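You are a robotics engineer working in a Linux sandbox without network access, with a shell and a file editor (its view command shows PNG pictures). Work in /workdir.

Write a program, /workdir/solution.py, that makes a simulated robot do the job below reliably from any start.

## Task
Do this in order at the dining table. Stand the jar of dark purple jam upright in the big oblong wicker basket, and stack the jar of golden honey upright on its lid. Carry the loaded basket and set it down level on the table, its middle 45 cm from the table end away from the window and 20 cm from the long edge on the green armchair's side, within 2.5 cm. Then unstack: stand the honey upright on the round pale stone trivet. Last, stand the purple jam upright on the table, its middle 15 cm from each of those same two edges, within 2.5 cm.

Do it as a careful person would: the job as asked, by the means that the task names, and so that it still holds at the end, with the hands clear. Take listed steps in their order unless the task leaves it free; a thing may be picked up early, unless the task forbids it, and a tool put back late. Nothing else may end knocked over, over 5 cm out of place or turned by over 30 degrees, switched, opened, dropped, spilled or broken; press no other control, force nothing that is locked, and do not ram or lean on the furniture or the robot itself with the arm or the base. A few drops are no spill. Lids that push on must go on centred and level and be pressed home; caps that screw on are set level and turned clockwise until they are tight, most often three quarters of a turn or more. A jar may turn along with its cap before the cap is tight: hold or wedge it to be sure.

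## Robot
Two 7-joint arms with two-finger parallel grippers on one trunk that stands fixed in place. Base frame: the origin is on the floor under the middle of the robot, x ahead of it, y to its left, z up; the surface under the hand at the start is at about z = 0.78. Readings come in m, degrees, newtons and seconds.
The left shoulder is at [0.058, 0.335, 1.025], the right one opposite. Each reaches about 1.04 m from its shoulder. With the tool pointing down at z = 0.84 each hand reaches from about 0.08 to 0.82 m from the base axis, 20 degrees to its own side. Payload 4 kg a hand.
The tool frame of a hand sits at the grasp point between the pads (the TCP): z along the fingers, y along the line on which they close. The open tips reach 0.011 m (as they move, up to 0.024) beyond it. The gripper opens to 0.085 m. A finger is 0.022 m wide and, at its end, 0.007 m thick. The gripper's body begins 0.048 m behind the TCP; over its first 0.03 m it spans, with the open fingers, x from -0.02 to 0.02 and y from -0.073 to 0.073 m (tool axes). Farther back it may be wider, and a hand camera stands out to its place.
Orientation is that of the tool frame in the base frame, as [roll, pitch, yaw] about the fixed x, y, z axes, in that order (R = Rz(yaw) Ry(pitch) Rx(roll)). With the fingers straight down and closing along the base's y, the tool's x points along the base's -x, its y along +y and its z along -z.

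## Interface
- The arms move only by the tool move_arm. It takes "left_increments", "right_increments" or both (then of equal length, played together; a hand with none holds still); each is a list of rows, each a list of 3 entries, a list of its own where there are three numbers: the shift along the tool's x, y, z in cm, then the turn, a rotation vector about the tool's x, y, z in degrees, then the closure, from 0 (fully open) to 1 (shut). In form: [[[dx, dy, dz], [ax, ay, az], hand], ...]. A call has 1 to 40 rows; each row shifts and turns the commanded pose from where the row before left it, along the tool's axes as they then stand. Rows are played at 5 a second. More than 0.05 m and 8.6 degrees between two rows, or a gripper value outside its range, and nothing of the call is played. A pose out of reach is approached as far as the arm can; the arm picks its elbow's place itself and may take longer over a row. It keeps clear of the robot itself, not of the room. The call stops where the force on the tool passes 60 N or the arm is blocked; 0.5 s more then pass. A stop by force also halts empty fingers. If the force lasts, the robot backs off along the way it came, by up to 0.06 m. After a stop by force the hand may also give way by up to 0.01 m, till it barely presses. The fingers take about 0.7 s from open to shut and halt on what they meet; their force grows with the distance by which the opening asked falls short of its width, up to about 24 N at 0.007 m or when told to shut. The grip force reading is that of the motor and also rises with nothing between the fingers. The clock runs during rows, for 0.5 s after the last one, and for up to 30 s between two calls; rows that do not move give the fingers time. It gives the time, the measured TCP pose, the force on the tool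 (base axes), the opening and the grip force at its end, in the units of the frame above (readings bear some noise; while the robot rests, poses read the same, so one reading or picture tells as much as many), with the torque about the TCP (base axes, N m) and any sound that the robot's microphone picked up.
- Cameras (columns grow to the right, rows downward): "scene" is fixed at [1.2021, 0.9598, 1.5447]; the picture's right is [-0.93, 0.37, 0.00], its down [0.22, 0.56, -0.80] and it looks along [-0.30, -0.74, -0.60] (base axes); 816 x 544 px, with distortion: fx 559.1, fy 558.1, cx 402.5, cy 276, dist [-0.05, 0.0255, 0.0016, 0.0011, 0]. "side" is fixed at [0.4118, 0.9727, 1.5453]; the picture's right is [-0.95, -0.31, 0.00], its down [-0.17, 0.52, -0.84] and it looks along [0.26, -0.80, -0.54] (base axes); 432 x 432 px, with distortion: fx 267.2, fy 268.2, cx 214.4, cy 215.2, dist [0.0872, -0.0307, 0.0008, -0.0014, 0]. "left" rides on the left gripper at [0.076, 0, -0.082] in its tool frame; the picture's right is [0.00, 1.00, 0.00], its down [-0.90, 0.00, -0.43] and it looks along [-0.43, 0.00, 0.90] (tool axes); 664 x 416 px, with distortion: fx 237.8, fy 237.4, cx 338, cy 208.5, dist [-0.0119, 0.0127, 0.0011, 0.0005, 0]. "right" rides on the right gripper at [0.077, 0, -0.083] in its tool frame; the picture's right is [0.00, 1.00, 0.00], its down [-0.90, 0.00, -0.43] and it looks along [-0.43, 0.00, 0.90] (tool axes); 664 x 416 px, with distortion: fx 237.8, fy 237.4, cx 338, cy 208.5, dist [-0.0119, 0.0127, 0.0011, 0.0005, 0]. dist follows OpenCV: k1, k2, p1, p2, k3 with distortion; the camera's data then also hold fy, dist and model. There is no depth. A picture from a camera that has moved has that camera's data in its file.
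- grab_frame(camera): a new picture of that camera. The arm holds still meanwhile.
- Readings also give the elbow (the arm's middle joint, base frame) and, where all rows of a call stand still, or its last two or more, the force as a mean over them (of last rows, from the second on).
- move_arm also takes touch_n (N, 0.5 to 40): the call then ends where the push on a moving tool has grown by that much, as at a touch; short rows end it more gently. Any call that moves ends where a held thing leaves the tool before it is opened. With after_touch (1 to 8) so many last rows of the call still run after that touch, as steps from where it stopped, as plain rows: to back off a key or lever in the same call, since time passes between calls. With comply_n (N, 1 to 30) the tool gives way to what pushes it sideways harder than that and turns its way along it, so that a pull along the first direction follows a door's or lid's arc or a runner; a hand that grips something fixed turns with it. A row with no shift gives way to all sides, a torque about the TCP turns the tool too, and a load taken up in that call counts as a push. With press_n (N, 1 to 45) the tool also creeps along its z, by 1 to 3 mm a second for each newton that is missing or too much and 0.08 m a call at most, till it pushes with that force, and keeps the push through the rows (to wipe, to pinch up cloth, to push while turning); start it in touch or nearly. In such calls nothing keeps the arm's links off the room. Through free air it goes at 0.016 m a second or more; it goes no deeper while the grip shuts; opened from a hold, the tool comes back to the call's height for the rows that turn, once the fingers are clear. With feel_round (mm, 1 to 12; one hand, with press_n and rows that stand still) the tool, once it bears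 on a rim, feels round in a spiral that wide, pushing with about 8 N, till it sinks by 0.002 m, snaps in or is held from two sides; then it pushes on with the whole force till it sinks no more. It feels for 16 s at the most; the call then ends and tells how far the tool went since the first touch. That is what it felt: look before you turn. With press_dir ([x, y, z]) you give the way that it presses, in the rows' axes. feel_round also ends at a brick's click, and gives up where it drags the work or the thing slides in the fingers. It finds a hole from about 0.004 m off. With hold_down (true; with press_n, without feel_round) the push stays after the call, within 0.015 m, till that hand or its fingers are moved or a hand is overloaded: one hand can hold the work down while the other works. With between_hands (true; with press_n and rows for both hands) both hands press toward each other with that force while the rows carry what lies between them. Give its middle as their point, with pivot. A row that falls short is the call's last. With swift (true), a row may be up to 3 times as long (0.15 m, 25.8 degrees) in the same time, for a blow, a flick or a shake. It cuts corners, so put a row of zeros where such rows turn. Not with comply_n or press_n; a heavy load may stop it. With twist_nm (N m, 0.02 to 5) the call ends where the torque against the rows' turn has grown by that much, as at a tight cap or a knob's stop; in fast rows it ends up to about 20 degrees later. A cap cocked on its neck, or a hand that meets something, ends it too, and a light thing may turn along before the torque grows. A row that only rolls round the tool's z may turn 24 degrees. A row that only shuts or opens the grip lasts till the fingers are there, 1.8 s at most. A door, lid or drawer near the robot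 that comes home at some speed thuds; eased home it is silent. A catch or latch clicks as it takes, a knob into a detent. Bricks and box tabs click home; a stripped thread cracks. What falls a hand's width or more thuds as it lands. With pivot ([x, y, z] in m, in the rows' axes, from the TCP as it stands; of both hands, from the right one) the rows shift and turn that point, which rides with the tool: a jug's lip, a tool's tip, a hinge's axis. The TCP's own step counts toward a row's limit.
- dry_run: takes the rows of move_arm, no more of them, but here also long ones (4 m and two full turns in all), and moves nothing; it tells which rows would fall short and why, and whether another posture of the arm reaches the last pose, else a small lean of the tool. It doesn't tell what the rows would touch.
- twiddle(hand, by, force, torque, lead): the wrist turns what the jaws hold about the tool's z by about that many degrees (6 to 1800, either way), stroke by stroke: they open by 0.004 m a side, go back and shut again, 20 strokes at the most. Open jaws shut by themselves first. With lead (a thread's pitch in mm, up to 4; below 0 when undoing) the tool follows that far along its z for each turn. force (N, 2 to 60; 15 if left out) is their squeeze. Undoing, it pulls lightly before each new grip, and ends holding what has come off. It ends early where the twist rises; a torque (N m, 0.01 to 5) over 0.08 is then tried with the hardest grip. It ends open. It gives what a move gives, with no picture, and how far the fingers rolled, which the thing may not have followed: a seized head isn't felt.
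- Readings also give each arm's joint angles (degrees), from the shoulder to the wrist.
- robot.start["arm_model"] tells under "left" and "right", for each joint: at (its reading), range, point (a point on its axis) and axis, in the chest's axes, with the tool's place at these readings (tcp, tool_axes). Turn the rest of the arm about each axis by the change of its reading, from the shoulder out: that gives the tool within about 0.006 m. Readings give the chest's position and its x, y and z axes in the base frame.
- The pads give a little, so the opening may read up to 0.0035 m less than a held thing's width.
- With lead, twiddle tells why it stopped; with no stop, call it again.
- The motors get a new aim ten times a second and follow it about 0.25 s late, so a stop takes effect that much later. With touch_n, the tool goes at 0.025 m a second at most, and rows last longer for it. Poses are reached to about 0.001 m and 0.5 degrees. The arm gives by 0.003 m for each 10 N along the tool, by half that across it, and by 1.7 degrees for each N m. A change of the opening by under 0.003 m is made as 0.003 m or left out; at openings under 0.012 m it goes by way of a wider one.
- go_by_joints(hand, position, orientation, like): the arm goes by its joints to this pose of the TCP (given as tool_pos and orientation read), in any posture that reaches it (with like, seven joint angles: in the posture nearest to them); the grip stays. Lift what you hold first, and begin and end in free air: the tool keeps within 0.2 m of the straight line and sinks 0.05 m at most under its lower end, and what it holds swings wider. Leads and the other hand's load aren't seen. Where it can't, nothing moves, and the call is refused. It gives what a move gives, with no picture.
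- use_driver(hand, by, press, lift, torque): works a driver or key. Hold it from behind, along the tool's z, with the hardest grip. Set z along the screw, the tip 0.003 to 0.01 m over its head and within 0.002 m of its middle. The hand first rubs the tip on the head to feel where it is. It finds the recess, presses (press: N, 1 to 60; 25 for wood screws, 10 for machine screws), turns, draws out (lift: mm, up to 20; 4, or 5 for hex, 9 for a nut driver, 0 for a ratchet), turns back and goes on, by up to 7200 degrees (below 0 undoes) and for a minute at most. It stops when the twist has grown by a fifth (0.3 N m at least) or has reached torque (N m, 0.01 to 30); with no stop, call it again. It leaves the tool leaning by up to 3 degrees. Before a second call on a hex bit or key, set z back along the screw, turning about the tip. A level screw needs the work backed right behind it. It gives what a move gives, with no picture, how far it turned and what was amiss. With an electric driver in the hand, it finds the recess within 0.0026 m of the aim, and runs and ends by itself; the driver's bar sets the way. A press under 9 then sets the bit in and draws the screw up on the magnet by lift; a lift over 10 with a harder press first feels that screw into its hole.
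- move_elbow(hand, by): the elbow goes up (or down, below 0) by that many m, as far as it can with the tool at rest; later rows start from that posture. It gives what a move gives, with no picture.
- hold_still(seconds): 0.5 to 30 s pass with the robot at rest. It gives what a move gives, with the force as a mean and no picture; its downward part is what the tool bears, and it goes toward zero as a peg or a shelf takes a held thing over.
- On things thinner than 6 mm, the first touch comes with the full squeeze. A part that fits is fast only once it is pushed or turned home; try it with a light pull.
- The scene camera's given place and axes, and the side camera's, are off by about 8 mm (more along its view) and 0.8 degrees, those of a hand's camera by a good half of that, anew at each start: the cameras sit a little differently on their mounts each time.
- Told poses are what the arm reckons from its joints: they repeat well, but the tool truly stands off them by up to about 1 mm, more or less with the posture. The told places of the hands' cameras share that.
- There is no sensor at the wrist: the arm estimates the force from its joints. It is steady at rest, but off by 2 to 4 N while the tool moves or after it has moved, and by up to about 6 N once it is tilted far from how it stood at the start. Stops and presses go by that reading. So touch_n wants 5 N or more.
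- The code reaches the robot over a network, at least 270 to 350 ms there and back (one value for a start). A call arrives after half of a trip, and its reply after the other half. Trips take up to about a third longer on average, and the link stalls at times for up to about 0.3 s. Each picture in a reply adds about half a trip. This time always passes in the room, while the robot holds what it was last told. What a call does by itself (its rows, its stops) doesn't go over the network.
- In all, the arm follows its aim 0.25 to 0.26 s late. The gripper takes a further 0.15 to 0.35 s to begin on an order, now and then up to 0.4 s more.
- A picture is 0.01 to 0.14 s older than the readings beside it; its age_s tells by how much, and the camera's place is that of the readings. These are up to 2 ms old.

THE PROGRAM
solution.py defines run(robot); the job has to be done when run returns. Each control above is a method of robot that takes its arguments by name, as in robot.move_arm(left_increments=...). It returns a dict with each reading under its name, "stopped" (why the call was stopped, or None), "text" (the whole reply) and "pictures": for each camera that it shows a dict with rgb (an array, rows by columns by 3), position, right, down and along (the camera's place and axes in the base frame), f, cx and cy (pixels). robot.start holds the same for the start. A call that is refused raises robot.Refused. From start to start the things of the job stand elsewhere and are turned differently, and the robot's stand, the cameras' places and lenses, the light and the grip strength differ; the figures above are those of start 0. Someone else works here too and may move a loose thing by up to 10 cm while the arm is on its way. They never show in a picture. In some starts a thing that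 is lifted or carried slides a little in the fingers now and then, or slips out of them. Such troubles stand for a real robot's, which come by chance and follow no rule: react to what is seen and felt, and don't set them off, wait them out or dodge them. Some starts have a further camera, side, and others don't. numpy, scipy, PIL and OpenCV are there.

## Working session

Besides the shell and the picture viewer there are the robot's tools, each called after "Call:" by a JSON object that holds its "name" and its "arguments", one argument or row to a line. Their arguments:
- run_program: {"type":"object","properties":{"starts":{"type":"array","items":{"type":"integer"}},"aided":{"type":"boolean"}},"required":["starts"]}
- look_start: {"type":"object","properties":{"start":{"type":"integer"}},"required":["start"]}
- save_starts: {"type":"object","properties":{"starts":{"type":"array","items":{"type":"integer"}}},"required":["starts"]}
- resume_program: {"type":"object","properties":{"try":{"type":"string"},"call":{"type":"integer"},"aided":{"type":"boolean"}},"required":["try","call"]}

Start 0 reads:
time_s: 0.0
left_tool_pos: [0.3973, 0.2313, 1.1494]
left_orientation: [-179.9, 0.1, 179.8]
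left_contact_force: [0.0, 0.0, 0.0]
left_moment: [0.0, 0.0, 0.0]
left_finger_gap: 0.0851
left_grasp_force: 0.0
left_joint angles: [-21.2, 8.1, -44.0, 81.2, 5.6, 92.8, 157.9]
left_elbow: [0.1091, 0.3559, 1.442]
right_tool_pos: [0.4531, -0.0804, 1.1098]
right_orientation: [180.0, 0.1, 179.9]
right_contact_force: [0.0, 0.0, 0.0]
right_moment: [0.0, 0.0, 0.0]
right_finger_gap: 0.0851
right_grasp_force: 0.1
right_joint angles: [21.0, 22.3, -18.5, 68.1, 7.0, 90.6, 141.9]
right_elbow: [0.2089, -0.279, 1.415]
chest position: [-0.0, -0.0002, 1.0248]
chest axes: [[1.0, -0.0004, 0.0], [0.0004, 1.0, 0.0], [0.0, 0.0, 1.0]]
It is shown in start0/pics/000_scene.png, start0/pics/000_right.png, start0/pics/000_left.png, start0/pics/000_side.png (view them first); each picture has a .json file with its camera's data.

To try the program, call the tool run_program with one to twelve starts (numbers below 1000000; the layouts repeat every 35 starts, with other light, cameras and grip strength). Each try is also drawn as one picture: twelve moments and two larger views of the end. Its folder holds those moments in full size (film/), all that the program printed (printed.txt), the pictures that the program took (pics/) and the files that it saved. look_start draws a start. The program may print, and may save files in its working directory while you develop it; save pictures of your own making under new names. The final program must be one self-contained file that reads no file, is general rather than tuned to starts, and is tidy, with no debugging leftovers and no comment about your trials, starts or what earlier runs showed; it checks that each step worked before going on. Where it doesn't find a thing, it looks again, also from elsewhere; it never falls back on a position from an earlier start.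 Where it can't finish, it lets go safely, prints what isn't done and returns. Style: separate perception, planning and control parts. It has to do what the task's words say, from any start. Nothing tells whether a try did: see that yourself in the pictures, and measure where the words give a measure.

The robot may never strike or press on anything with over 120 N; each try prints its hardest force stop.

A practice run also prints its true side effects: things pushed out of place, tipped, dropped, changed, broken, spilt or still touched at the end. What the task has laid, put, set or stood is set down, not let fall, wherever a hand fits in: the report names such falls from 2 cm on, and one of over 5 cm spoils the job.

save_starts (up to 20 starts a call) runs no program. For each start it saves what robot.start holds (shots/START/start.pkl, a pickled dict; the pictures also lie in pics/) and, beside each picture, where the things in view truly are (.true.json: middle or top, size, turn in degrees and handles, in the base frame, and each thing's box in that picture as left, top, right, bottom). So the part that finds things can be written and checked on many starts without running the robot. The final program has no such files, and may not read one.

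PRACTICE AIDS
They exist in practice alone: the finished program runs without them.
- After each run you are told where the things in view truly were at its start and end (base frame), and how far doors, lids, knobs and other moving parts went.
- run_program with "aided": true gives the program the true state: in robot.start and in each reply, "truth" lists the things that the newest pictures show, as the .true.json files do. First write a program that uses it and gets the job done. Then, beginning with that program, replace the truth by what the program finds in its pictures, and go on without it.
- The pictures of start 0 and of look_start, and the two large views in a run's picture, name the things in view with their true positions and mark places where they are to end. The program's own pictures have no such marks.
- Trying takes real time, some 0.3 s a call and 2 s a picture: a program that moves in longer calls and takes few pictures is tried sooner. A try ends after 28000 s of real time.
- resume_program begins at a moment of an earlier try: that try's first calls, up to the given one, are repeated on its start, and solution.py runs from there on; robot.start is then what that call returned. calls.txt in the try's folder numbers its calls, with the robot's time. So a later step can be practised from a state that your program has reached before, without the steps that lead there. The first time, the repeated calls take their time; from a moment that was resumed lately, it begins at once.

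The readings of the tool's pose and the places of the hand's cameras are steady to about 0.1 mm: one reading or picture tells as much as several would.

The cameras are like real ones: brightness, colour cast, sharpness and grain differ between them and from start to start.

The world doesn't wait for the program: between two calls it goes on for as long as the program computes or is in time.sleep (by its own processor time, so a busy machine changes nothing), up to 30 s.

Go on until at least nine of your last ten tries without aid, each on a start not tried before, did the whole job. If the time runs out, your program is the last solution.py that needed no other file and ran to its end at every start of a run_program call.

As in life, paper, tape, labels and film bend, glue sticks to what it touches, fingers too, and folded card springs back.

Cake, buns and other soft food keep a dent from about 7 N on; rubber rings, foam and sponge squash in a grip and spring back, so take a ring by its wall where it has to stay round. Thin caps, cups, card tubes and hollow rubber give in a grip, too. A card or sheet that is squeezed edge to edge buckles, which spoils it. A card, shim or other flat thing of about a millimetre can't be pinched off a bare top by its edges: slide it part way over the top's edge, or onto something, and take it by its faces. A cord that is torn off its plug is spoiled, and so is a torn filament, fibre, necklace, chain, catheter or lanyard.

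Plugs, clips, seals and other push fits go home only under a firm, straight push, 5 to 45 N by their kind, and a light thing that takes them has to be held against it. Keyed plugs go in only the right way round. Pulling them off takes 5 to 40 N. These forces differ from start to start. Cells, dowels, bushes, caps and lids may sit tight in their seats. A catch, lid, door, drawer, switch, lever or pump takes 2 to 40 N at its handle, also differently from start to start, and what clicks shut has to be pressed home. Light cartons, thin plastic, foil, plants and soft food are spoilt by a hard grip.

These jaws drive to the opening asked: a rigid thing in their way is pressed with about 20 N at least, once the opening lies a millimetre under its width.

```bash
cd /workdir; ls -laR . | head -50; cat start0/pics/*.json; nproc; free -g; python3 -c "import cv2, numpy, scipy; print(cv2.__version__, numpy.__version__, scipy.__version__)"; python3 --version; pip list 2>/dev/null
```

```text
.:
total 16
drwxr-xr-x  4 agent agent 4096 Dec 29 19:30 .
drwxr-xr-x 22 root  root  4096 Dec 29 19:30 ..
drwxr-xr-x  2 agent agent 4096 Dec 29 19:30 pics
drwxr-xr-x  3 agent agent 4096 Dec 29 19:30 start0

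./pics:
total 8
drwxr-xr-x 2 agent agent 4096 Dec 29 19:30 .
drwxr-xr-x 4 agent agent 4096 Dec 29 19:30 ..

./start0:
total 12
drwxr-xr-x 3 agent agent 4096 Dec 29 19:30 .
drwxr-xr-x 4 agent agent 4096 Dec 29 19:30 ..
drwxr-xr-x 2 agent agent 4096 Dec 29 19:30 pics

./start0/pics:
total 1872
drwxr-xr-x 2 agent agent   4096 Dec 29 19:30 .
drwxr-xr-x 3 agent agent   4096 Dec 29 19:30 ..
-rw-r--r-- 1 agent agent    272 Jan  1  1970 000_left.json
-rw-r--r-- 1 agent agent 428195 Jan  1  1970 000_left.png
-rw-r--r-- 1 agent agent    272 Jan  1  1970 000_right.json
-rw-r--r-- 1 agent agent 435715 Jan  1  1970 000_right.png
-rw-r--r-- 1 agent agent    271 Jan  1  1970 000_scene.json
-rw-r--r-- 1 agent agent 762468 Jan  1  1970 000_scene.png
-rw-r--r-- 1 agent agent    278 Jan  1  1970 000_side.json
-rw-r--r-- 1 agent agent 256211 Jan  1  1970 000_side.png
{"position": [0.321, 0.2323, 1.2312], "right": [0.0025, 1.0, -0.001], "down": [0.9018, -0.0018, 0.4321], "along": [0.4321, -0.002, -0.9018], "f": 237.8, "cx": 338.0, "cy": 208.5, "fy": 237.4, "dist": [-0.0119, 0.0127, 0.0011, 0.0005, 0], "model": "radial", "age_s": 0.126}{"position": [0.3762, -0.08, 1.193], "right": [0.0012, 1.0, -0.0009], "down": [0.9021, -0.0007, 0.4316], "along": [0.4316, -0.0013, -0.9021], "f": 237.8, "cx": 338.0, "cy": 208.5, "fy": 237.4, "dist": [-0.0119, 0.0127, 0.0011, 0.0005, 0], "model": "radial", "age_s": 0.13}{"position": [1.2021, 0.9598, 1.5447], "right": [-0.9275, 0.3739, 0.0], "down": [0.224, 0.5556, -0.8007], "along": [-0.2994, -0.7427, -0.599], "f": 559.1, "cx": 402.5, "cy": 276.0, "fy": 558.1, "dist": [-0.05, 0.0255, 0.0016, 0.0011, 0], "model": "radial", "age_s": 0.13}{"position": [0.4118, 0.9727, 1.5453], "right": [-0.9506, -0.3105, 0.0], "down": [-0.1692, 0.5179, -0.8386], "along": [0.2604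, -0.7971, -0.5448], "f": 267.2, "cx": 214.4, "cy": 215.2, "fy": 268.2, "dist": [0.0872, -0.0307, 0.0008, -0.0014, 0], "model": "radial", "age_s": 0.132}2
               total        used        free      shared  buff/cache   available
Mem:               3           0           3           0           0           3
Swap:              0           0           0
4.12.0 2.3.5 1.16.1
Python 3.13.15
```

View /workdir/start0/pics/000_scene.png

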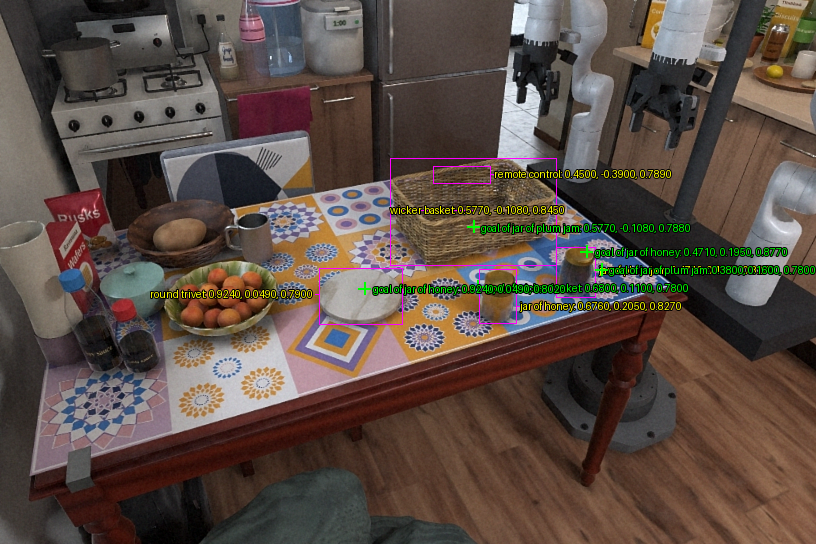

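View /workdir/start0/pics/000_right.png

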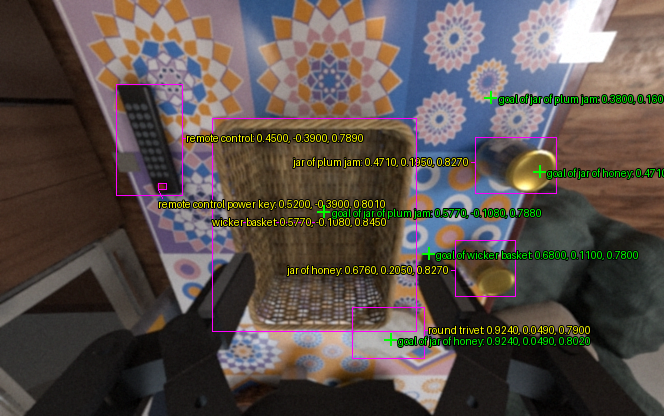

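View /workdir/start0/pics/000_left.png

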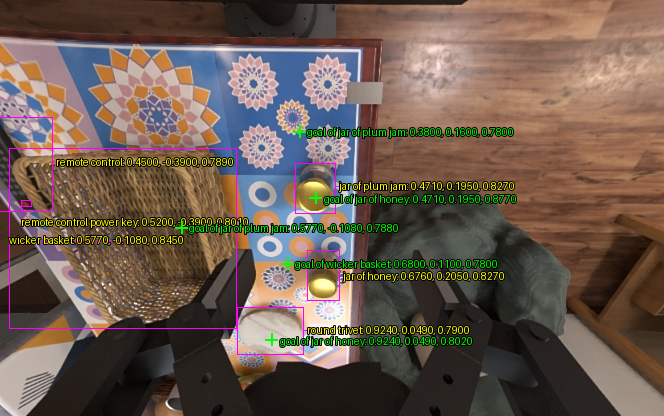

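View /workdir/start0/pics/000_side.png

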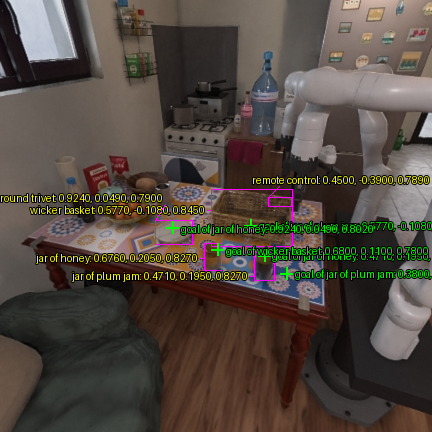

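Call:
{"name": "save_starts", "arguments": {
  "starts": [0,1,2,3,4,5,6,7,8,9,10,11,12,13,14,15,16,17,18,19]
}}

```text
shots/0: start.pkl, pics/000_scene.true.json, pics/000_right.true.json, pics/000_left.true.json, pics/000_side.true.json
shots/1: start.pkl, pics/000_scene.true.json, pics/000_right.true.json, pics/000_left.true.json, pics/000_side.true.json
shots/2: start.pkl, pics/000_scene.true.json, pics/000_right.true.json, pics/000_left.true.json, pics/000_side.true.json
shots/3: start.pkl, pics/000_scene.true.json, pics/000_right.true.json, pics/000_left.true.json, pics/000_side.true.json
shots/4: start.pkl, pics/000_scene.true.json, pics/000_right.true.json, pics/000_left.true.json, pics/000_side.true.json
shots/5: start.pkl, pics/000_scene.true.json, pics/000_right.true.json, pics/000_left.true.json, pics/000_side.true.json
shots/6: start.pkl, pics/000_scene.true.json, pics/000_right.true.json, pics/000_left.true.json, pics/000_side.true.json
shots/7: start.pkl, pics/000_scene.true.json, pics/000_right.true.json, pics/000_left.true.json, pics/000_side.true.json
shots/8: start.pkl, pics/000_scene.true.json, pics/000_right.true.json, pics/000_left.true.json, pics/000_side.true.json
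shots/9: start.pkl, pics/000_scene.true.json, pics/000_right.true.json, pics/000_left.true.json, pics/000_side.true.json
shots/10: start.pkl, pics/000_scene.true.json, pics/000_right.true.json, pics/000_left.true.json, pics/000_side.true.json
shots/11: start.pkl, pics/000_scene.true.json, pics/000_right.true.json, pics/000_left.true.json, pics/000_side.true.json
shots/12: start.pkl, pics/000_scene.true.json, pics/000_right.true.json, pics/000_left.true.json, pics/000_side.true.json
shots/13: start.pkl, pics/000_scene.true.json, pics/000_right.true.json, pics/000_left.true.json, pics/000_side.true.json
shots/14: start.pkl, pics/000_scene.true.json, pics/000_right.true.json, pics/000_left.true.json, pics/000_side.true.json
shots/15: start.pkl, pics/000_scene.true.json, pics/000_right.true.json, pics/000_left.true.json, pics/000_side.true.json
shots/16: start.pkl, pics/000_scene.true.json, pics/000_right.true.json, pics/000_left.true.json, pics/000_side.true.json
shots/17: start.pkl, pics/000_scene.true.json, pics/000_right.true.json, pics/000_left.true.json, pics/000_side.true.json
shots/18: start.pkl, pics/000_scene.true.json, pics/000_right.true.json, pics/000_left.true.json, pics/000_side.true.json
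shots/19: start.pkl, pics/000_scene.true.json, pics/000_right.true.json, pics/000_left.true.json, pics/000_side.true.json
```

```bash
cd /workdir; ls -R shots/0; for f in shots/0/pics/*.true.json; do echo $f; cat $f; echo; done; python3 -c "
import pickle
s=pickle.load(open('shots/0/start.pkl','rb'))
for k,v in s.items():
    if k=='pictures':
        for c,p in v.items(): print(c,{a:(b if a!='rgb' else b.shape) for a,b in p.items()})
    else: print(k,':',v)
"
```

```text
shots/0:
pics
start.pkl

shots/0/pics:
000_left.json
000_left.png
000_left.true.json
000_right.json
000_right.png
000_right.true.json
000_scene.json
000_scene.png
000_scene.true.json
000_side.json
000_side.png
000_side.true.json
shots/0/pics/000_left.true.json
{"time_s": 0.0, "things": [{"name": "jar of plum jam", "centre": [0.471, 0.195, 0.827], "size": [0.07, 0.07, 0.094], "yaw": -76.0, "tilt": 0, "foot_top_z": [0.78, 0.874], "box": [295, 163, 335, 213]}, {"name": "wicker basket", "top": [0.577, -0.108, 0.788], "size": [0.302, 0.192], "yaw": 180.0}, {"name": "jar of honey", "centre": [0.676, 0.205, 0.827], "size": [0.07, 0.07, 0.094], "yaw": 46.0, "tilt": 0, "foot_top_z": [0.78, 0.874], "box": [307, 250, 339, 300]}, {"name": "wicker basket", "centre": [0.577, -0.108, 0.845], "size": [0.36, 0.25, 0.13], "yaw": 180.0, "tilt": 0, "foot_top_z": [0.78, 0.91], "box": [9, 148, 236, 328]}, {"name": "dining table", "top": [0.9, 0.13, 0.78], "size": [1.1, 0.26], "yaw": 180.0}, {"name": "round trivet", "centre": [0.924, 0.049, 0.79], "size": [0.18, 0.18, 0.019], "yaw": 132.0, "tilt": 0, "foot_top_z": [0.78, 0.799], "box": [237, 307, 303, 354]}, {"name": "remote control power key", "centre": [0.52, -0.39, 0.801], "handles": [[0.52, -0.39, 0.804]], "moves": "slides", "axis": [0.0, 0.0, -1.0], "now": -0.0, "shut_open":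 [0.0, 0.003], "box": [21, 200, 31, 206]}, {"name": "remote control", "centre": [0.45, -0.39, 0.789], "size": [0.045, 0.18, 0.018], "yaw": -90.0, "tilt": 0, "foot_top_z": [0.78, 0.798], "box": [-8, 117, 52, 211]}]}
shots/0/pics/000_right.true.json
{"time_s": 0.0, "things": [{"name": "jar of plum jam", "centre": [0.471, 0.195, 0.827], "size": [0.07, 0.07, 0.094], "yaw": -76.0, "tilt": 0, "foot_top_z": [0.78, 0.874], "box": [475, 137, 556, 193]}, {"name": "wicker basket", "top": [0.577, -0.108, 0.788], "size": [0.302, 0.192], "yaw": 180.0}, {"name": "jar of honey", "centre": [0.676, 0.205, 0.827], "size": [0.07, 0.07, 0.094], "yaw": 46.0, "tilt": 0, "foot_top_z": [0.78, 0.874], "box": [455, 240, 515, 296]}, {"name": "wicker basket", "centre": [0.577, -0.108, 0.845], "size": [0.36, 0.25, 0.13], "yaw": 180.0, "tilt": 0, "foot_top_z": [0.78, 0.91], "box": [212, 118, 416, 331]}, {"name": "dining table", "top": [0.9, 0.13, 0.78], "size": [1.1, 0.26], "yaw": 180.0}, {"name": "round trivet", "centre": [0.924, 0.049, 0.79], "size": [0.18, 0.18, 0.019], "yaw": 132.0, "tilt": 0, "foot_top_z": [0.78, 0.799], "box": [352, 307, 424, 358]}, {"name": "remote control power key", "centre": [0.52, -0.39, 0.801], "handles": [[0.52, -0.39, 0.804]], "moves": "slides", "axis": [0.0, 0.0, -1.0], "now": -0.0, "shut_open": [0.0, 0.003], "box": [158, 183, 166, 189]}, {"name": "remote control", "centre": [0.45, -0.39, 0.789], "size": [0.045, 0.18, 0.018], "yaw": -90.0, "tilt": 0, "foot_top_z": [0.78, 0.798], "box": [116, 84, 182, 195]}]}
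shots/0/pics/000_scene.true.json
{"time_s": 0.0, "things": [{"name": "jar of plum jam", "centre": [0.471, 0.195, 0.827], "size": [0.07, 0.07, 0.094], "yaw": -76.0, "tilt": 0, "foot_top_z": [0.78, 0.874], "box": [556, 247, 595, 297]}, {"name": "wicker basket", "top": [0.577, -0.108, 0.788], "size": [0.302, 0.192], "yaw": 180.0}, {"name": "jar of honey", "centre": [0.676, 0.205, 0.827], "size": [0.07, 0.07, 0.094], "yaw": 46.0, "tilt": 0, "foot_top_z": [0.78, 0.874], "box": [479, 269, 516, 323]}, {"name": "wicker basket", "centre": [0.577, -0.108, 0.845], "size": [0.36, 0.25, 0.13], "yaw": 180.0, "tilt": 0, "foot_top_z": [0.78, 0.91], "box": [390, 158, 556, 265]}, {"name": "dining table", "top": [0.9, 0.13, 0.78], "size": [1.1, 0.26], "yaw": 180.0}, {"name": "round trivet", "centre": [0.924, 0.049, 0.79], "size": [0.18, 0.18, 0.019], "yaw": 132.0, "tilt": 0, "foot_top_z": [0.78, 0.799], "box": [319, 268, 402, 324]}, {"name": "remote control power key", "centre": [0.52, -0.39, 0.801], "handles": [[0.52, -0.39, 0.804]], "moves": "slides", "axis": [0.0, 0.0, -1.0], "now": -0.0, "shut_open": [0.0, 0.003]}, {"name": "remote control", "centre": [0.45, -0.39, 0.789], "size": [0.045, 0.18, 0.018], "yaw": -90.0, "tilt": 0, "foot_top_z": [0.78, 0.798], "box": [433, 166, 490, 183]}]}
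shots/0/pics/000_side.true.json
{"time_s": 0.0, "things": [{"name": "jar of plum jam", "centre": [0.471, 0.195, 0.827], "size": [0.07, 0.07, 0.094], "yaw": -76.0, "tilt": 0, "foot_top_z": [0.78, 0.874], "box": [254, 252, 274, 280]}, {"name": "wicker basket", "top": [0.577, -0.108, 0.788], "size": [0.302, 0.192], "yaw": 180.0}, {"name": "jar of honey", "centre": [0.676, 0.205, 0.827], "size": [0.07, 0.07, 0.094], "yaw": 46.0, "tilt": 0, "foot_top_z": [0.78, 0.874], "box": [204, 243, 221, 270]}, {"name": "wicker basket", "centre": [0.577, -0.108, 0.845], "size": [0.36, 0.25, 0.13], "yaw": 180.0, "tilt": 0, "foot_top_z": [0.78, 0.91], "box": [211, 189, 292, 246]}, {"name": "dining table", "top": [0.9, 0.13, 0.78], "size": [1.1, 0.26], "yaw": 180.0}, {"name": "round trivet", "centre": [0.924, 0.049, 0.79], "size": [0.18, 0.18, 0.019], "yaw": 132.0, "tilt": 0, "foot_top_z": [0.78, 0.799], "box": [155, 220, 192, 244]}, {"name": "remote control power key", "centre": [0.52, -0.39, 0.801], "handles": [[0.52, -0.39, 0.804]], "moves": "slides", "axis": [0.0, 0.0, -1.0], "now": -0.0, "shut_open": [0.0, 0.003]}, {"name": "remote control", "centre": [0.45, -0.39, 0.789], "size": [0.045, 0.18, 0.018], "yaw": -90.0, "tilt": 0, "foot_top_z": [0.78, 0.798], "box": [268, 197, 291, 206]}]}
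stopped : None
text : time_s: 0.0
left_tool_pos: [0.3973, 0.2313, 1.1494]
left_orientation: [-179.9, 0.1, 179.8]
left_contact_force: [0.0, 0.0, 0.0]
left_moment: [0.0, 0.0, 0.0]
left_finger_gap: 0.0851
left_grasp_force: 0.0
left_joint angles: [-21.2, 8.1, -44.0, 81.2, 5.6, 92.8, 157.9]
left_elbow: [0.1091, 0.3559, 1.442]
right_tool_pos: [0.4531, -0.0804, 1.1098]
right_orientation: [180.0, 0.1, 179.9]
right_contact_force: [0.0, 0.0, 0.0]
right_moment: [0.0, 0.0, 0.0]
right_finger_gap: 0.0851
right_grasp_force: 0.1
right_joint angles: [21.0, 22.3, -18.5, 68.1, 7.0, 90.6, 141.9]
right_elbow: [0.2089, -0.279, 1.415]
chest position: [-0.0, -0.0002, 1.0248]
chest axes: [[1.0, -0.0004, 0.0], [0.0004, 1.0, 0.0], [0.0, 0.0, 1.0]]
time_s : 0.0
left_tool_pos : [0.3973, 0.2313, 1.1494]
left_orientation : [-179.9, 0.1, 179.8]
left_contact_force : [0.0, 0.0, 0.0]
left_moment : [0.0, 0.0, 0.0]
left_finger_gap : 0.0851
left_grasp_force : 0.0
left_joint angles : [-21.2, 8.1, -44.0, 81.2, 5.6, 92.8, 157.9]
left_elbow : [0.1091, 0.3559, 1.442]
right_tool_pos : [0.4531, -0.0804, 1.1098]
right_orientation : [180.0, 0.1, 179.9]
right_contact_force : [0.0, 0.0, 0.0]
right_moment : [0.0, 0.0, 0.0]
right_finger_gap : 0.0851
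right_grasp_force : 0.1
right_joint angles : [21.0, 22.3, -18.5, 68.1, 7.0, 90.6, 141.9]
right_elbow : [0.2089, -0.279, 1.415]
chest position : [-0.0, -0.0002, 1.0248]
chest axes : [[1.0, -0.0004, 0.0], [0.0004, 1.0, 0.0], [0.0, 0.0, 1.0]]
scene {'position': array([1.2021, 0.9598, 1.5447]), 'right': array([-0.9275,  0.3739,  0.    ]), 'down': array([ 0.224 ,  0.5556, -0.8007]), 'along': array([-0.2994, -0.7427, -0.599 ]), 'f': 559.1, 'cx': 402.5, 'cy': 276.0, 'fy': 558.1, 'dist': array([-0.05  ,  0.0255,  0.0016,  0.0011,  0.    ]), 'model': 'radial', 'age_s': 0.13, 'rgb': (544, 816, 3)}
right {'position': array([ 0.3762, -0.08  ,  1.193 ]), 'right': array([ 1.2e-03,  1.0e+00, -9.0e-04]), 'down': array([ 9.021e-01, -7.000e-04,  4.316e-01]), 'along': array([ 0.4316, -0.0013, -0.9021]), 'f': 237.8, 'cx': 338.0, 'cy': 208.5, 'fy': 237.4, 'dist': array([-0.0119,  0.0127,  0.0011,  0.0005,  0.    ]), 'model': 'radial', 'age_s': 0.13, 'rgb': (416, 664, 3)}
left {'position': array([0.321 , 0.2323, 1.2312]), 'right': array([ 0.0025,  1.    , -0.001 ]), 'down': array([ 0.9018, -0.0018,  0.4321]), 'along': array([ 0.4321, -0.002 , -0.9018]), 'f': 237.8, 'cx': 338.0, 'cy': 208.5, 'fy': 237.4, 'dist': array([-0.0119,  0.0127,  0.0011,  0.0005,  0.    ]), 'model': 'radial', 'age_s': 0.126, 'rgb': (416, 664, 3)}
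side {'position': array([0.4118, 0.9727, 1.5453]), 'right': array([-0.9506, -0.3105,  0.    ]), 'down': array([-0.1692,  0.5179, -0.8386]), 'along': array([ 0.2604, -0.7971, -0.5448]), 'f': 267.2, 'cx': 214.4, 'cy': 215.2, 'fy': 268.2, 'dist': array([ 0.0872, -0.0307,  0.0008, -0.0014,  0.    ]), 'model': 'radial', 'age_s': 0.132, 'rgb': (432, 432, 3)}
arm_model : {'left': {'at': [-21.2, 8.09, -43.98, 81.18, 5.61, 92.84, 157.92], 'range': [[-175.0, 175.0], [-126.0, 126.0], [-175.0, 175.0], [2.0, 145.0], [-175.0, 175.0], [-117.0, 117.0], [-175.0, 175.0]], 'point': [[0.06, 0.33, -0.1284], [0.0581, 0.335, 0.0], [0.0834, 0.3517, 0.2083], [0.1085, 0.3565, 0.4172], [0.2988, 0.272, 0.4286], [0.3967, 0.2318, 0.4341], [0.397, 0.2315, 0.2667]], 'axis': [[0.0, 0.0, -1.0], [-0.3616, 0.9323, 0.0], [0.1312, 0.0509, 0.9901], [0.3808, 0.9195, -0.0977], [0.9246, -0.3774, 0.0518], [0.3779, 0.9258, -0.0002], [0.0021, -0.001, -1.0]], 'slides': [False, False, False, False, False, False, False], 'tcp': [0.3973, 0.2314, 0.1246], 'tool_axes': [[-1.0, 0.0023, -0.0021], [0.0023, 1.0, -0.001], [0.0021, -0.001, -1.0]]}, 'right': {'at': [20.97, 22.29, -18.46, 68.1, 6.98, 90.59, 141.88], 'range': [[-175.0, 175.0], [-126.0, 126.0], [-175.0, 175.0], [2.0, 145.0], [-175.0, 175.0], [-117.0, 117.0], [-175.0, 175.0]], 'point': [[0.06, -0.33, -0.1284], [0.0619, -0.335, 0.0], [0.1387, -0.3124, 0.1947], [0.2093, -0.2789, 0.3901], [0.3695, -0.1454, 0.3932], [0.4528, -0.0799, 0.3944], [0.453, -0.0799, 0.2269]], 'axis': [[0.0, 0.0, 1.0], [-0.3579, 0.9337, 0.0], [-0.3542, -0.1358, -0.9253], [-0.6131, 0.7808, 0.1201], [-0.7873, -0.6165, -0.0112], [-0.6165, 0.7873, -0.0014], [-0.0015, 0.0006, 1.0]], 'slides': [False, False, False, False, False, False, False], 'tcp': [0.4532, -0.08, 0.0849], 'tool_axes': [[-1.0, 0.001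, -0.0015], [0.001, 1.0, -0.0006], [0.0015, -0.0006, -1.0]]}}
```

Call:
{"name": "save_starts", "arguments": {
  "starts": [20,21,22,23,24]
}}

```text
shots/20: start.pkl, pics/000_scene.true.json, pics/000_right.true.json, pics/000_left.true.json, pics/000_side.true.json
shots/21: start.pkl, pics/000_scene.true.json, pics/000_right.true.json, pics/000_left.true.json, pics/000_side.true.json
shots/22: start.pkl, pics/000_scene.true.json, pics/000_right.true.json, pics/000_left.true.json, pics/000_side.true.json
shots/23: start.pkl, pics/000_scene.true.json, pics/000_right.true.json, pics/000_left.true.json, pics/000_side.true.json
shots/24: start.pkl, pics/000_scene.true.json, pics/000_right.true.json, pics/000_left.true.json, pics/000_side.true.json
```

```bash
cd /workdir; mkdir -p dev; cat > dev/summ.py <<'E'
import pickle,json,glob,sys,os
import numpy as np
for n in sorted(int(x) for x in os.listdir('shots')):
    s=pickle.load(open(f'shots/{n}/start.pkl','rb'))
    th={}
    for f in glob.glob(f'shots/{n}/pics/*.true.json'):
        for t in json.load(open(f))['things']:
            th[(t['name'],'top' in t)]=t
    print(n,list(s['pictures']),'L',s['left_tool_pos'],'R',s['right_tool_pos'],'scene',s['pictures']['scene']['position'])
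    for (k,top),t in sorted(th.items()):
        if 'key' in k: continue
        print('    ',k,t.get('centre',t.get('top')),t['size'],t['yaw'])
E
python3 dev/summ.py
```

```text
0 ['scene', 'right', 'left', 'side'] L [0.3973, 0.2313, 1.1494] R [0.4531, -0.0804, 1.1098] scene [1.2021 0.9598 1.5447]
     dining table [0.9, 0.13, 0.78] [1.1, 0.26] 180.0
     jar of honey [0.676, 0.205, 0.827] [0.07, 0.07, 0.094] 46.0
     jar of plum jam [0.471, 0.195, 0.827] [0.07, 0.07, 0.094] -76.0
     remote control [0.45, -0.39, 0.789] [0.045, 0.18, 0.018] -90.0
     round trivet [0.924, 0.049, 0.79] [0.18, 0.18, 0.019] 132.0
     wicker basket [0.577, -0.108, 0.845] [0.36, 0.25, 0.13] 180.0
     wicker basket [0.577, -0.108, 0.788] [0.302, 0.192] 180.0
1 ['scene', 'right', 'left', 'side'] L [0.4122, 0.203, 1.1658] R [0.4147, -0.1986, 1.0842] scene [1.0544 1.2781 1.725 ]
     dining table [0.85, 0.13, 0.78] [1.1, 0.26] 180.0
     jar of honey [0.795, 0.064, 0.827] [0.07, 0.07, 0.094] 85.0
     jar of plum jam [0.449, 0.116, 0.827] [0.07, 0.07, 0.094] 85.0
     remote control [0.4, -0.39, 0.789] [0.045, 0.18, 0.018] -90.0
     round trivet [0.9, -0.1, 0.79] [0.18, 0.18, 0.019] 180.0
     wicker basket [0.582, -0.216, 0.845] [0.36, 0.25, 0.13] 180.0
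     wicker basket [0.582, -0.216, 0.788] [0.302, 0.192] 180.0
2 ['scene', 'right', 'left', 'side'] L [0.4499, 0.3051, 1.0975] R [0.3601, -0.108, 1.1596] scene [1.5835 0.0176 1.8178]
     dining table [0.85, 0.18, 0.78] [1.1, 0.26] 180.0
     jar of honey [0.459, 0.076, 0.827] [0.07, 0.07, 0.094] 108.0
     jar of plum jam [0.582, 0.211, 0.827] [0.07, 0.07, 0.094] -45.0
     remote control [0.4, -0.34, 0.789] [0.045, 0.18, 0.018] -90.0
     round trivet [0.904, 0.031, 0.79] [0.18, 0.18, 0.019] 169.0
     wicker basket [0.595, -0.116, 0.845] [0.36, 0.25, 0.13] 180.0
     wicker basket [0.595, -0.116, 0.788] [0.302, 0.192] 180.0
3 ['scene', 'right', 'left', 'side'] L [0.4806, 0.254, 1.077] R [0.4309, -0.1609, 1.1013] scene [ 0.205  -0.9119  1.6116]
     dining table [0.85, 0.08, 0.78] [1.1, 0.26] 180.0
     jar of honey [0.663, 0.049, 0.827] [0.07, 0.07, 0.094] 20.0
     jar of plum jam [0.322, 0.163, 0.827] [0.07, 0.07, 0.094] 33.0
     remote control [0.4, -0.44, 0.789] [0.045, 0.18, 0.018] -90.0
     round trivet [0.867, 0.071, 0.79] [0.18, 0.18, 0.019] 27.0
     wicker basket [0.421, -0.242, 0.845] [0.36, 0.25, 0.13] 180.0
     wicker basket [0.421, -0.242, 0.788] [0.302, 0.192] 180.0
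4 ['scene', 'right', 'left', 'side'] L [0.3779, 0.2616, 1.1575] R [0.3755, -0.0203, 1.1001] scene [0.6143 1.0709 1.5936]
     dining table [0.85, 0.18, 0.78] [1.1, 0.26] 180.0
     jar of honey [0.571, 0.273, 0.827] [0.07, 0.07, 0.094] 87.0
     jar of plum jam [0.313, 0.234, 0.827] [0.07, 0.07, 0.094] -34.0
     remote control [0.4, -0.34, 0.789] [0.045, 0.18, 0.018] -90.0
     round trivet [0.839, 0.078, 0.79] [0.18, 0.18, 0.019] -124.0
     wicker basket [0.358, -0.041, 0.845] [0.36, 0.25, 0.13] 180.0
     wicker basket [0.358, -0.041, 0.788] [0.302, 0.192] 180.0
5 ['scene', 'right', 'left', 'side'] L [0.3434, 0.1531, 1.1796] R [0.4407, -0.1318, 1.1038] scene [ 1.4691 -0.145   1.9101]
     dining table [0.85, 0.13, 0.78] [1.1, 0.26] 180.0
     jar of honey [0.435, 0.017, 0.827] [0.07, 0.07, 0.094] -46.0
     jar of plum jam [0.531, 0.24, 0.827] [0.07, 0.07, 0.094] -179.0
     remote control [0.4, -0.39, 0.789] [0.045, 0.18, 0.018] -90.0
     round trivet [0.914, 0.048, 0.79] [0.18, 0.18, 0.019] 98.0
     wicker basket [0.441, -0.179, 0.845] [0.36, 0.25, 0.13] 180.0
     wicker basket [0.441, -0.179, 0.788] [0.302, 0.192] 180.0
6 ['scene', 'right', 'left', 'side'] L [0.4106, 0.2065, 1.1122] R [0.3537, -0.128, 1.1664] scene [ 1.4835 -0.205   1.9068]
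     dining table [0.85, 0.13, 0.78] [1.1, 0.26] 180.0
     jar of honey [0.659, 0.204, 0.827] [0.07, 0.07, 0.094] 21.0
     jar of plum jam [0.371, 0.212, 0.827] [0.07, 0.07, 0.094] 162.0
     round trivet [0.906, 0.084, 0.79] [0.18, 0.18, 0.019] -98.0
     wicker basket [0.328, -0.217, 0.845] [0.36, 0.25, 0.13] 180.0
     wicker basket [0.328, -0.217, 0.788] [0.302, 0.192] 180.0
7 ['scene', 'right', 'left', 'side'] L [0.4189, 0.1897, 1.1119] R [0.4526, -0.0816, 1.1149] scene [0.9738 0.7164 1.9262]
     dining table [0.85, 0.18, 0.78] [1.1, 0.26] 180.0
     jar of honey [0.586, 0.146, 0.827] [0.07, 0.07, 0.094] -60.0
     jar of plum jam [0.422, 0.094, 0.827] [0.07, 0.07, 0.094] 48.0
     remote control [0.4, -0.34, 0.789] [0.045, 0.18, 0.018] -90.0
     round trivet [0.825, 0.012, 0.79] [0.18, 0.18, 0.019] -89.0
     wicker basket [0.361, -0.113, 0.845] [0.36, 0.25, 0.13] 180.0
     wicker basket [0.361, -0.113, 0.788] [0.302, 0.192] 180.0
8 ['scene', 'right', 'left', 'side'] L [0.3808, 0.2571, 1.168] R [0.3696, -0.0691, 1.1379] scene [ 1.5265 -0.0364  1.8802]
     dining table [0.85, 0.18, 0.78] [1.1, 0.26] 180.0
     jar of honey [0.746, 0.252, 0.827] [0.07, 0.07, 0.094] 38.0
     jar of plum jam [0.312, 0.132, 0.827] [0.07, 0.07, 0.094] -145.0
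     remote control [0.4, -0.34, 0.789] [0.045, 0.18, 0.018] -90.0
     round trivet [0.824, 0.051, 0.79] [0.18, 0.18, 0.019] -50.0
     wicker basket [0.499, -0.145, 0.845] [0.36, 0.25, 0.13] 180.0
     wicker basket [0.499, -0.145, 0.788] [0.302, 0.192] 180.0
9 ['scene', 'right', 'left', 'side'] L [0.465, 0.2808, 1.0786] R [0.4534, -0.0804, 1.0539] scene [ 1.3959 -0.1978  1.9282]
     dining table [0.85, 0.18, 0.78] [1.1, 0.26] 180.0
     jar of honey [0.528, 0.099, 0.827] [0.07, 0.07, 0.094] -81.0
     jar of plum jam [0.588, 0.318, 0.827] [0.07, 0.07, 0.094] -82.0
     remote control [0.4, -0.34, 0.789] [0.045, 0.18, 0.018] -90.0
     round trivet [0.838, 0.047, 0.79] [0.18, 0.18, 0.019] -110.0
     wicker basket [0.513, -0.117, 0.845] [0.36, 0.25, 0.13] 180.0
     wicker basket [0.513, -0.117, 0.788] [0.302, 0.192] 180.0
10 ['scene', 'right', 'left', 'side'] L [0.422, 0.3427, 1.0838] R [0.3745, -0.0367, 1.1037] scene [1.1674 0.822  1.7731]
     dining table [0.85, 0.18, 0.78] [1.1, 0.26] 180.0
     jar of honey [0.731, 0.299, 0.827] [0.07, 0.07, 0.094] -147.0
     jar of plum jam [0.467, 0.202, 0.827] [0.07, 0.07, 0.094] 2.0
     remote control [0.4, -0.34, 0.789] [0.045, 0.18, 0.018] -90.0
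     round trivet [0.81, 0.071, 0.79] [0.18, 0.18, 0.019] -132.0
     wicker basket [0.384, -0.092, 0.845] [0.36, 0.25, 0.13] 180.0
     wicker basket [0.384, -0.092, 0.788] [0.302, 0.192] 180.0
11 ['scene', 'right', 'left', 'side'] L [0.4033, 0.2202, 1.0968] R [0.4492, -0.0974, 1.0915] scene [ 1.0281 -0.7716  1.8241]
     dining table [0.85, 0.18, 0.78] [1.1, 0.26] 180.0
     jar of honey [0.481, 0.077, 0.827] [0.07, 0.07, 0.094] -6.0
     jar of plum jam [0.503, 0.225, 0.827] [0.07, 0.07, 0.094] -81.0
     remote control [0.4, -0.34, 0.789] [0.045, 0.18, 0.018] -90.0
     round trivet [0.894, 0.047, 0.79] [0.18, 0.18, 0.019] 114.0
     wicker basket [0.426, -0.142, 0.845] [0.36, 0.25, 0.13] 180.0
     wicker basket [0.426, -0.142, 0.788] [0.302, 0.192] 180.0
12 ['scene', 'right', 'left', 'side'] L [0.3833, 0.2549, 1.1753] R [0.4325, -0.1558, 1.0835] scene [1.2502 0.5975 1.8936]
     dining table [0.85, 0.18, 0.78] [1.1, 0.26] 180.0
     jar of honey [0.805, 0.19, 0.827] [0.07, 0.07, 0.094] 113.0
     jar of plum jam [0.448, 0.108, 0.827] [0.07, 0.07, 0.094] 145.0
     remote control [0.4, -0.34, 0.789] [0.045, 0.18, 0.018] -90.0
     round trivet [0.798, 0.016, 0.79] [0.18, 0.18, 0.019] -178.0
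     wicker basket [0.339, -0.132, 0.845] [0.36, 0.25, 0.13] 180.0
     wicker basket [0.339, -0.132, 0.788] [0.302, 0.192] 180.0
13 ['scene', 'right', 'left', 'side'] L [0.4547, 0.298, 1.0909] R [0.4514, -0.089, 1.1174] scene [ 0.6989 -0.8961  1.5945]
     dining table [0.85, 0.18, 0.78] [1.1, 0.26] 180.0
     jar of honey [0.792, 0.11, 0.827] [0.07, 0.07, 0.094] 66.0
     jar of plum jam [0.426, 0.283, 0.827] [0.07, 0.07, 0.094] 160.0
     remote control [0.4, -0.34, 0.789] [0.045, 0.18, 0.018] -90.0
     round trivet [0.9, -0.05, 0.79] [0.18, 0.18, 0.019] 180.0
     wicker basket [0.371, 0.005, 0.845] [0.36, 0.25, 0.13] 180.0
     wicker basket [0.371, 0.005, 0.788] [0.302, 0.192] 180.0
14 ['scene', 'right', 'left', 'side'] L [0.3743, 0.2667, 1.155] R [0.3656, -0.0894, 1.1584] scene [0.776  0.958  1.6666]
     dining table [0.9, 0.13, 0.78] [1.1, 0.26] 180.0
     jar of honey [0.687, 0.244, 0.827] [0.07, 0.07, 0.094] -133.0
     jar of plum jam [0.496, 0.24, 0.827] [0.07, 0.07, 0.094] -96.0
     round trivet [0.948, 0.047, 0.79] [0.18, 0.18, 0.019] -35.0
     wicker basket [0.494, -0.181, 0.845] [0.36, 0.25, 0.13] 180.0
     wicker basket [0.494, -0.181, 0.788] [0.302, 0.192] 180.0
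15 ['scene', 'right', 'left', 'side'] L [0.4422, 0.3151, 1.0939] R [0.4513, -0.0867, 1.1244] scene [1.489  0.0425 1.9079]
     dining table [0.85, 0.23, 0.78] [1.1, 0.26] 180.0
     jar of honey [0.628, 0.221, 0.827] [0.07, 0.07, 0.094] 42.0
     jar of plum jam [0.481, 0.116, 0.827] [0.07, 0.07, 0.094] 27.0
     remote control [0.4, -0.29, 0.789] [0.045, 0.18, 0.018] -90.0
     round trivet [0.9, 0.0, 0.79] [0.18, 0.18, 0.019] 180.0
     wicker basket [0.59, -0.085, 0.845] [0.36, 0.25, 0.13] 180.0
     wicker basket [0.59, -0.085, 0.788] [0.302, 0.192] 180.0
16 ['scene', 'right', 'left', 'side'] L [0.4154, 0.197, 1.0889] R [0.4266, -0.172, 1.0915] scene [1.0432 0.724  1.8986]
     dining table [0.85, 0.18, 0.78] [1.1, 0.26] 180.0
     jar of honey [0.618, 0.164, 0.827] [0.07, 0.07, 0.094] 47.0
     jar of plum jam [0.348, 0.058, 0.827] [0.07, 0.07, 0.094] -51.0
     remote control [0.4, -0.34, 0.789] [0.045, 0.18, 0.018] -90.0
     round trivet [0.902, 0.042, 0.79] [0.18, 0.18, 0.019] -127.0
     wicker basket [0.573, -0.128, 0.845] [0.36, 0.25, 0.13] 180.0
     wicker basket [0.573, -0.128, 0.788] [0.302, 0.192] 180.0
17 ['scene', 'right', 'left', 'side'] L [0.2631, 0.6099, 1.1435] R [0.3574, -0.1183, 1.1776] scene [1.3015 0.6151 1.8841]
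     dining table [0.85, 0.18, 0.78] [1.1, 0.26] 180.0
     jar of honey [0.77, 0.167, 0.827] [0.07, 0.07, 0.094] 129.0
     jar of plum jam [0.679, 0.312, 0.827] [0.07, 0.07, 0.094] 70.0
     remote control [0.4, -0.34, 0.789] [0.045, 0.18, 0.018] -90.0
     round trivet [0.9, -0.05, 0.79] [0.18, 0.18, 0.019] 180.0
     wicker basket [0.49, -0.111, 0.845] [0.36, 0.25, 0.13] 180.0
     wicker basket [0.49, -0.111, 0.788] [0.302, 0.192] 180.0
18 ['scene', 'right', 'left', 'side'] L [0.4724, 0.2688, 1.0911] R [0.4423, -0.1238, 1.0859] scene [1.31   0.9254 1.5793]
     dining table [0.9, 0.18, 0.78] [1.1, 0.26] 180.0
     jar of honey [0.562, 0.104, 0.827] [0.07, 0.07, 0.094] 38.0
     jar of plum jam [0.451, 0.272, 0.827] [0.07, 0.07, 0.094] -112.0
     remote control [0.45, -0.34, 0.789] [0.045, 0.18, 0.018] -90.0
     round trivet [0.902, 0.061, 0.79] [0.18, 0.18, 0.019] 100.0
     wicker basket [0.46, -0.091, 0.845] [0.36, 0.25, 0.13] 180.0
     wicker basket [0.46, -0.091, 0.788] [0.302, 0.192] 180.0
19 ['scene', 'right', 'left', 'side'] L [0.4221, 0.3423, 1.1411] R [0.3738, -0.0378, 1.1251] scene [ 1.4114 -0.1218  1.9092]
     dining table [0.85, 0.18, 0.78] [1.1, 0.26] 180.0
     jar of honey [0.645, 0.156, 0.827] [0.07, 0.07, 0.094] -64.0
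     jar of plum jam [0.397, 0.192, 0.827] [0.07, 0.07, 0.094] 77.0
     round trivet [0.845, 0.168, 0.79] [0.18, 0.18, 0.019] -156.0
     wicker basket [0.369, -0.02, 0.845] [0.36, 0.25, 0.13] 180.0
     wicker basket [0.369, -0.02, 0.788] [0.302, 0.192] 180.0
20 ['scene', 'right', 'left', 'side'] L [0.4044, 0.219, 1.1352] R [0.3661, -0.0874, 1.1441] scene [ 1.5042 -0.7226  1.5571]
     dining table [0.9, 0.13, 0.78] [1.1, 0.26] 180.0
     jar of honey [0.69, 0.224, 0.827] [0.07, 0.07, 0.094] -5.0
     jar of plum jam [0.705, 0.069, 0.827] [0.07, 0.07, 0.094] 171.0
     round trivet [0.874, 0.049, 0.79] [0.18, 0.18, 0.019] -10.0
     wicker basket [0.388, -0.109, 0.845] [0.36, 0.25, 0.13] 180.0
     wicker basket [0.388, -0.109, 0.788] [0.302, 0.192] 180.0
21 ['scene', 'right', 'left', 'side'] L [0.3837, 0.2537, 1.1264] R [0.4384, -0.1388, 1.1298] scene [ 1.4492 -0.6516  1.6383]
     dining table [0.85, 0.18, 0.78] [1.1, 0.26] 180.0
     jar of honey [0.508, 0.312, 0.827] [0.07, 0.07, 0.094] -132.0
     jar of plum jam [0.332, 0.042, 0.827] [0.07, 0.07, 0.094] 8.0
     remote control [0.4, -0.34, 0.789] [0.045, 0.18, 0.018] -90.0
     round trivet [0.809, 0.084, 0.79] [0.18, 0.18, 0.019] -36.0
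     wicker basket [0.324, -0.162, 0.845] [0.36, 0.25, 0.13] 180.0
     wicker basket [0.324, -0.162, 0.788] [0.302, 0.192] 180.0
22 ['scene', 'right', 'left', 'side'] L [0.4377, 0.3212, 1.1162] R [0.4467, -0.1083, 1.1173] scene [0.9718 0.8989 1.8074]
     dining table [0.85, 0.23, 0.78] [1.1, 0.26] 180.0
     jar of honey [0.41, 0.126, 0.827] [0.07, 0.07, 0.094] -114.0
     jar of plum jam [0.609, 0.209, 0.827] [0.07, 0.07, 0.094] -56.0
     remote control [0.4, -0.29, 0.789] [0.045, 0.18, 0.018] -90.0
     round trivet [0.827, 0.076, 0.79] [0.18, 0.18, 0.019] -99.0
     wicker basket [0.389, -0.089, 0.845] [0.36, 0.25, 0.13] 180.0
     wicker basket [0.389, -0.089, 0.788] [0.302, 0.192] 180.0
23 ['scene', 'right', 'left', 'side'] L [0.4023, 0.2219, 1.1733] R [0.453, -0.0778, 1.0956] scene [ 1.1931 -0.6104  1.8786]
     dining table [0.9, 0.18, 0.78] [1.1, 0.26] 180.0
     jar of honey [0.467, 0.083, 0.827] [0.07, 0.07, 0.094] 90.0
     jar of plum jam [0.454, 0.282, 0.827] [0.07, 0.07, 0.094] 87.0
     remote control [0.45, -0.34, 0.789] [0.045, 0.18, 0.018] -90.0
     round trivet [0.96, 0.108, 0.79] [0.18, 0.18, 0.019] -109.0
     wicker basket [0.53, -0.12, 0.845] [0.36, 0.25, 0.13] 180.0
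     wicker basket [0.53, -0.12, 0.788] [0.302, 0.192] 180.0
24 ['scene', 'right', 'left', 'side'] L [0.4087, 0.2106, 1.1276] R [0.4409, -0.1299, 1.1331] scene [ 1.4878 -0.2474  1.8587]
     dining table [0.85, 0.18, 0.78] [1.1, 0.26] 180.0
     jar of honey [0.658, 0.065, 0.827] [0.07, 0.07, 0.094] 174.0
     jar of plum jam [0.464, 0.063, 0.827] [0.07, 0.07, 0.094] 93.0
     remote control [0.4, -0.34, 0.789] [0.045, 0.18, 0.018] -90.0
     round trivet [0.879, 0.131, 0.79] [0.18, 0.18, 0.019] 47.0
     wicker basket [0.385, -0.111, 0.845] [0.36, 0.25, 0.13] 180.0
     wicker basket [0.385, -0.111, 0.788] [0.302, 0.192] 180.0
```

```bash
cd /workdir; cat > dev/mont.py <<'E'
import pickle,sys,cv2,numpy as np
cam=sys.argv[1]; ns=[int(a) for a in sys.argv[3:]]
ims=[]
for n in ns:
    s=pickle.load(open(f'shots/{n}/start.pkl','rb'))
    im=s['pictures'][cam]['rgb'][:,:,::-1].copy()
    im=cv2.resize(im,(664,int(664*im.shape[0]/im.shape[1])))
    cv2.putText(im,str(n),(5,25),0,0.8,(0,255,0),2)
    ims.append(im)
H=max(i.shape[0] for i in ims)
ims=[cv2.copyMakeBorder(i,0,H-i.shape[0],0,0,0) for i in ims]
while len(ims)%3: ims.append(np.zeros_like(ims[0]))
cv2.imwrite(sys.argv[2],np.vstack([np.hstack(ims[i:i+3]) for i in range(0,len(ims),3)]))
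E
python3 dev/mont.py scene pics/m1.png 0 1 2 3 4 5 6 7 8; python3 dev/mont.py left pics/m2.png 0 1 2 3 4 5 6 7 8;python3 dev/mont.py right pics/m3.png 0 1 2 3 4 5 6 7 8
```

```text
(no output)
```

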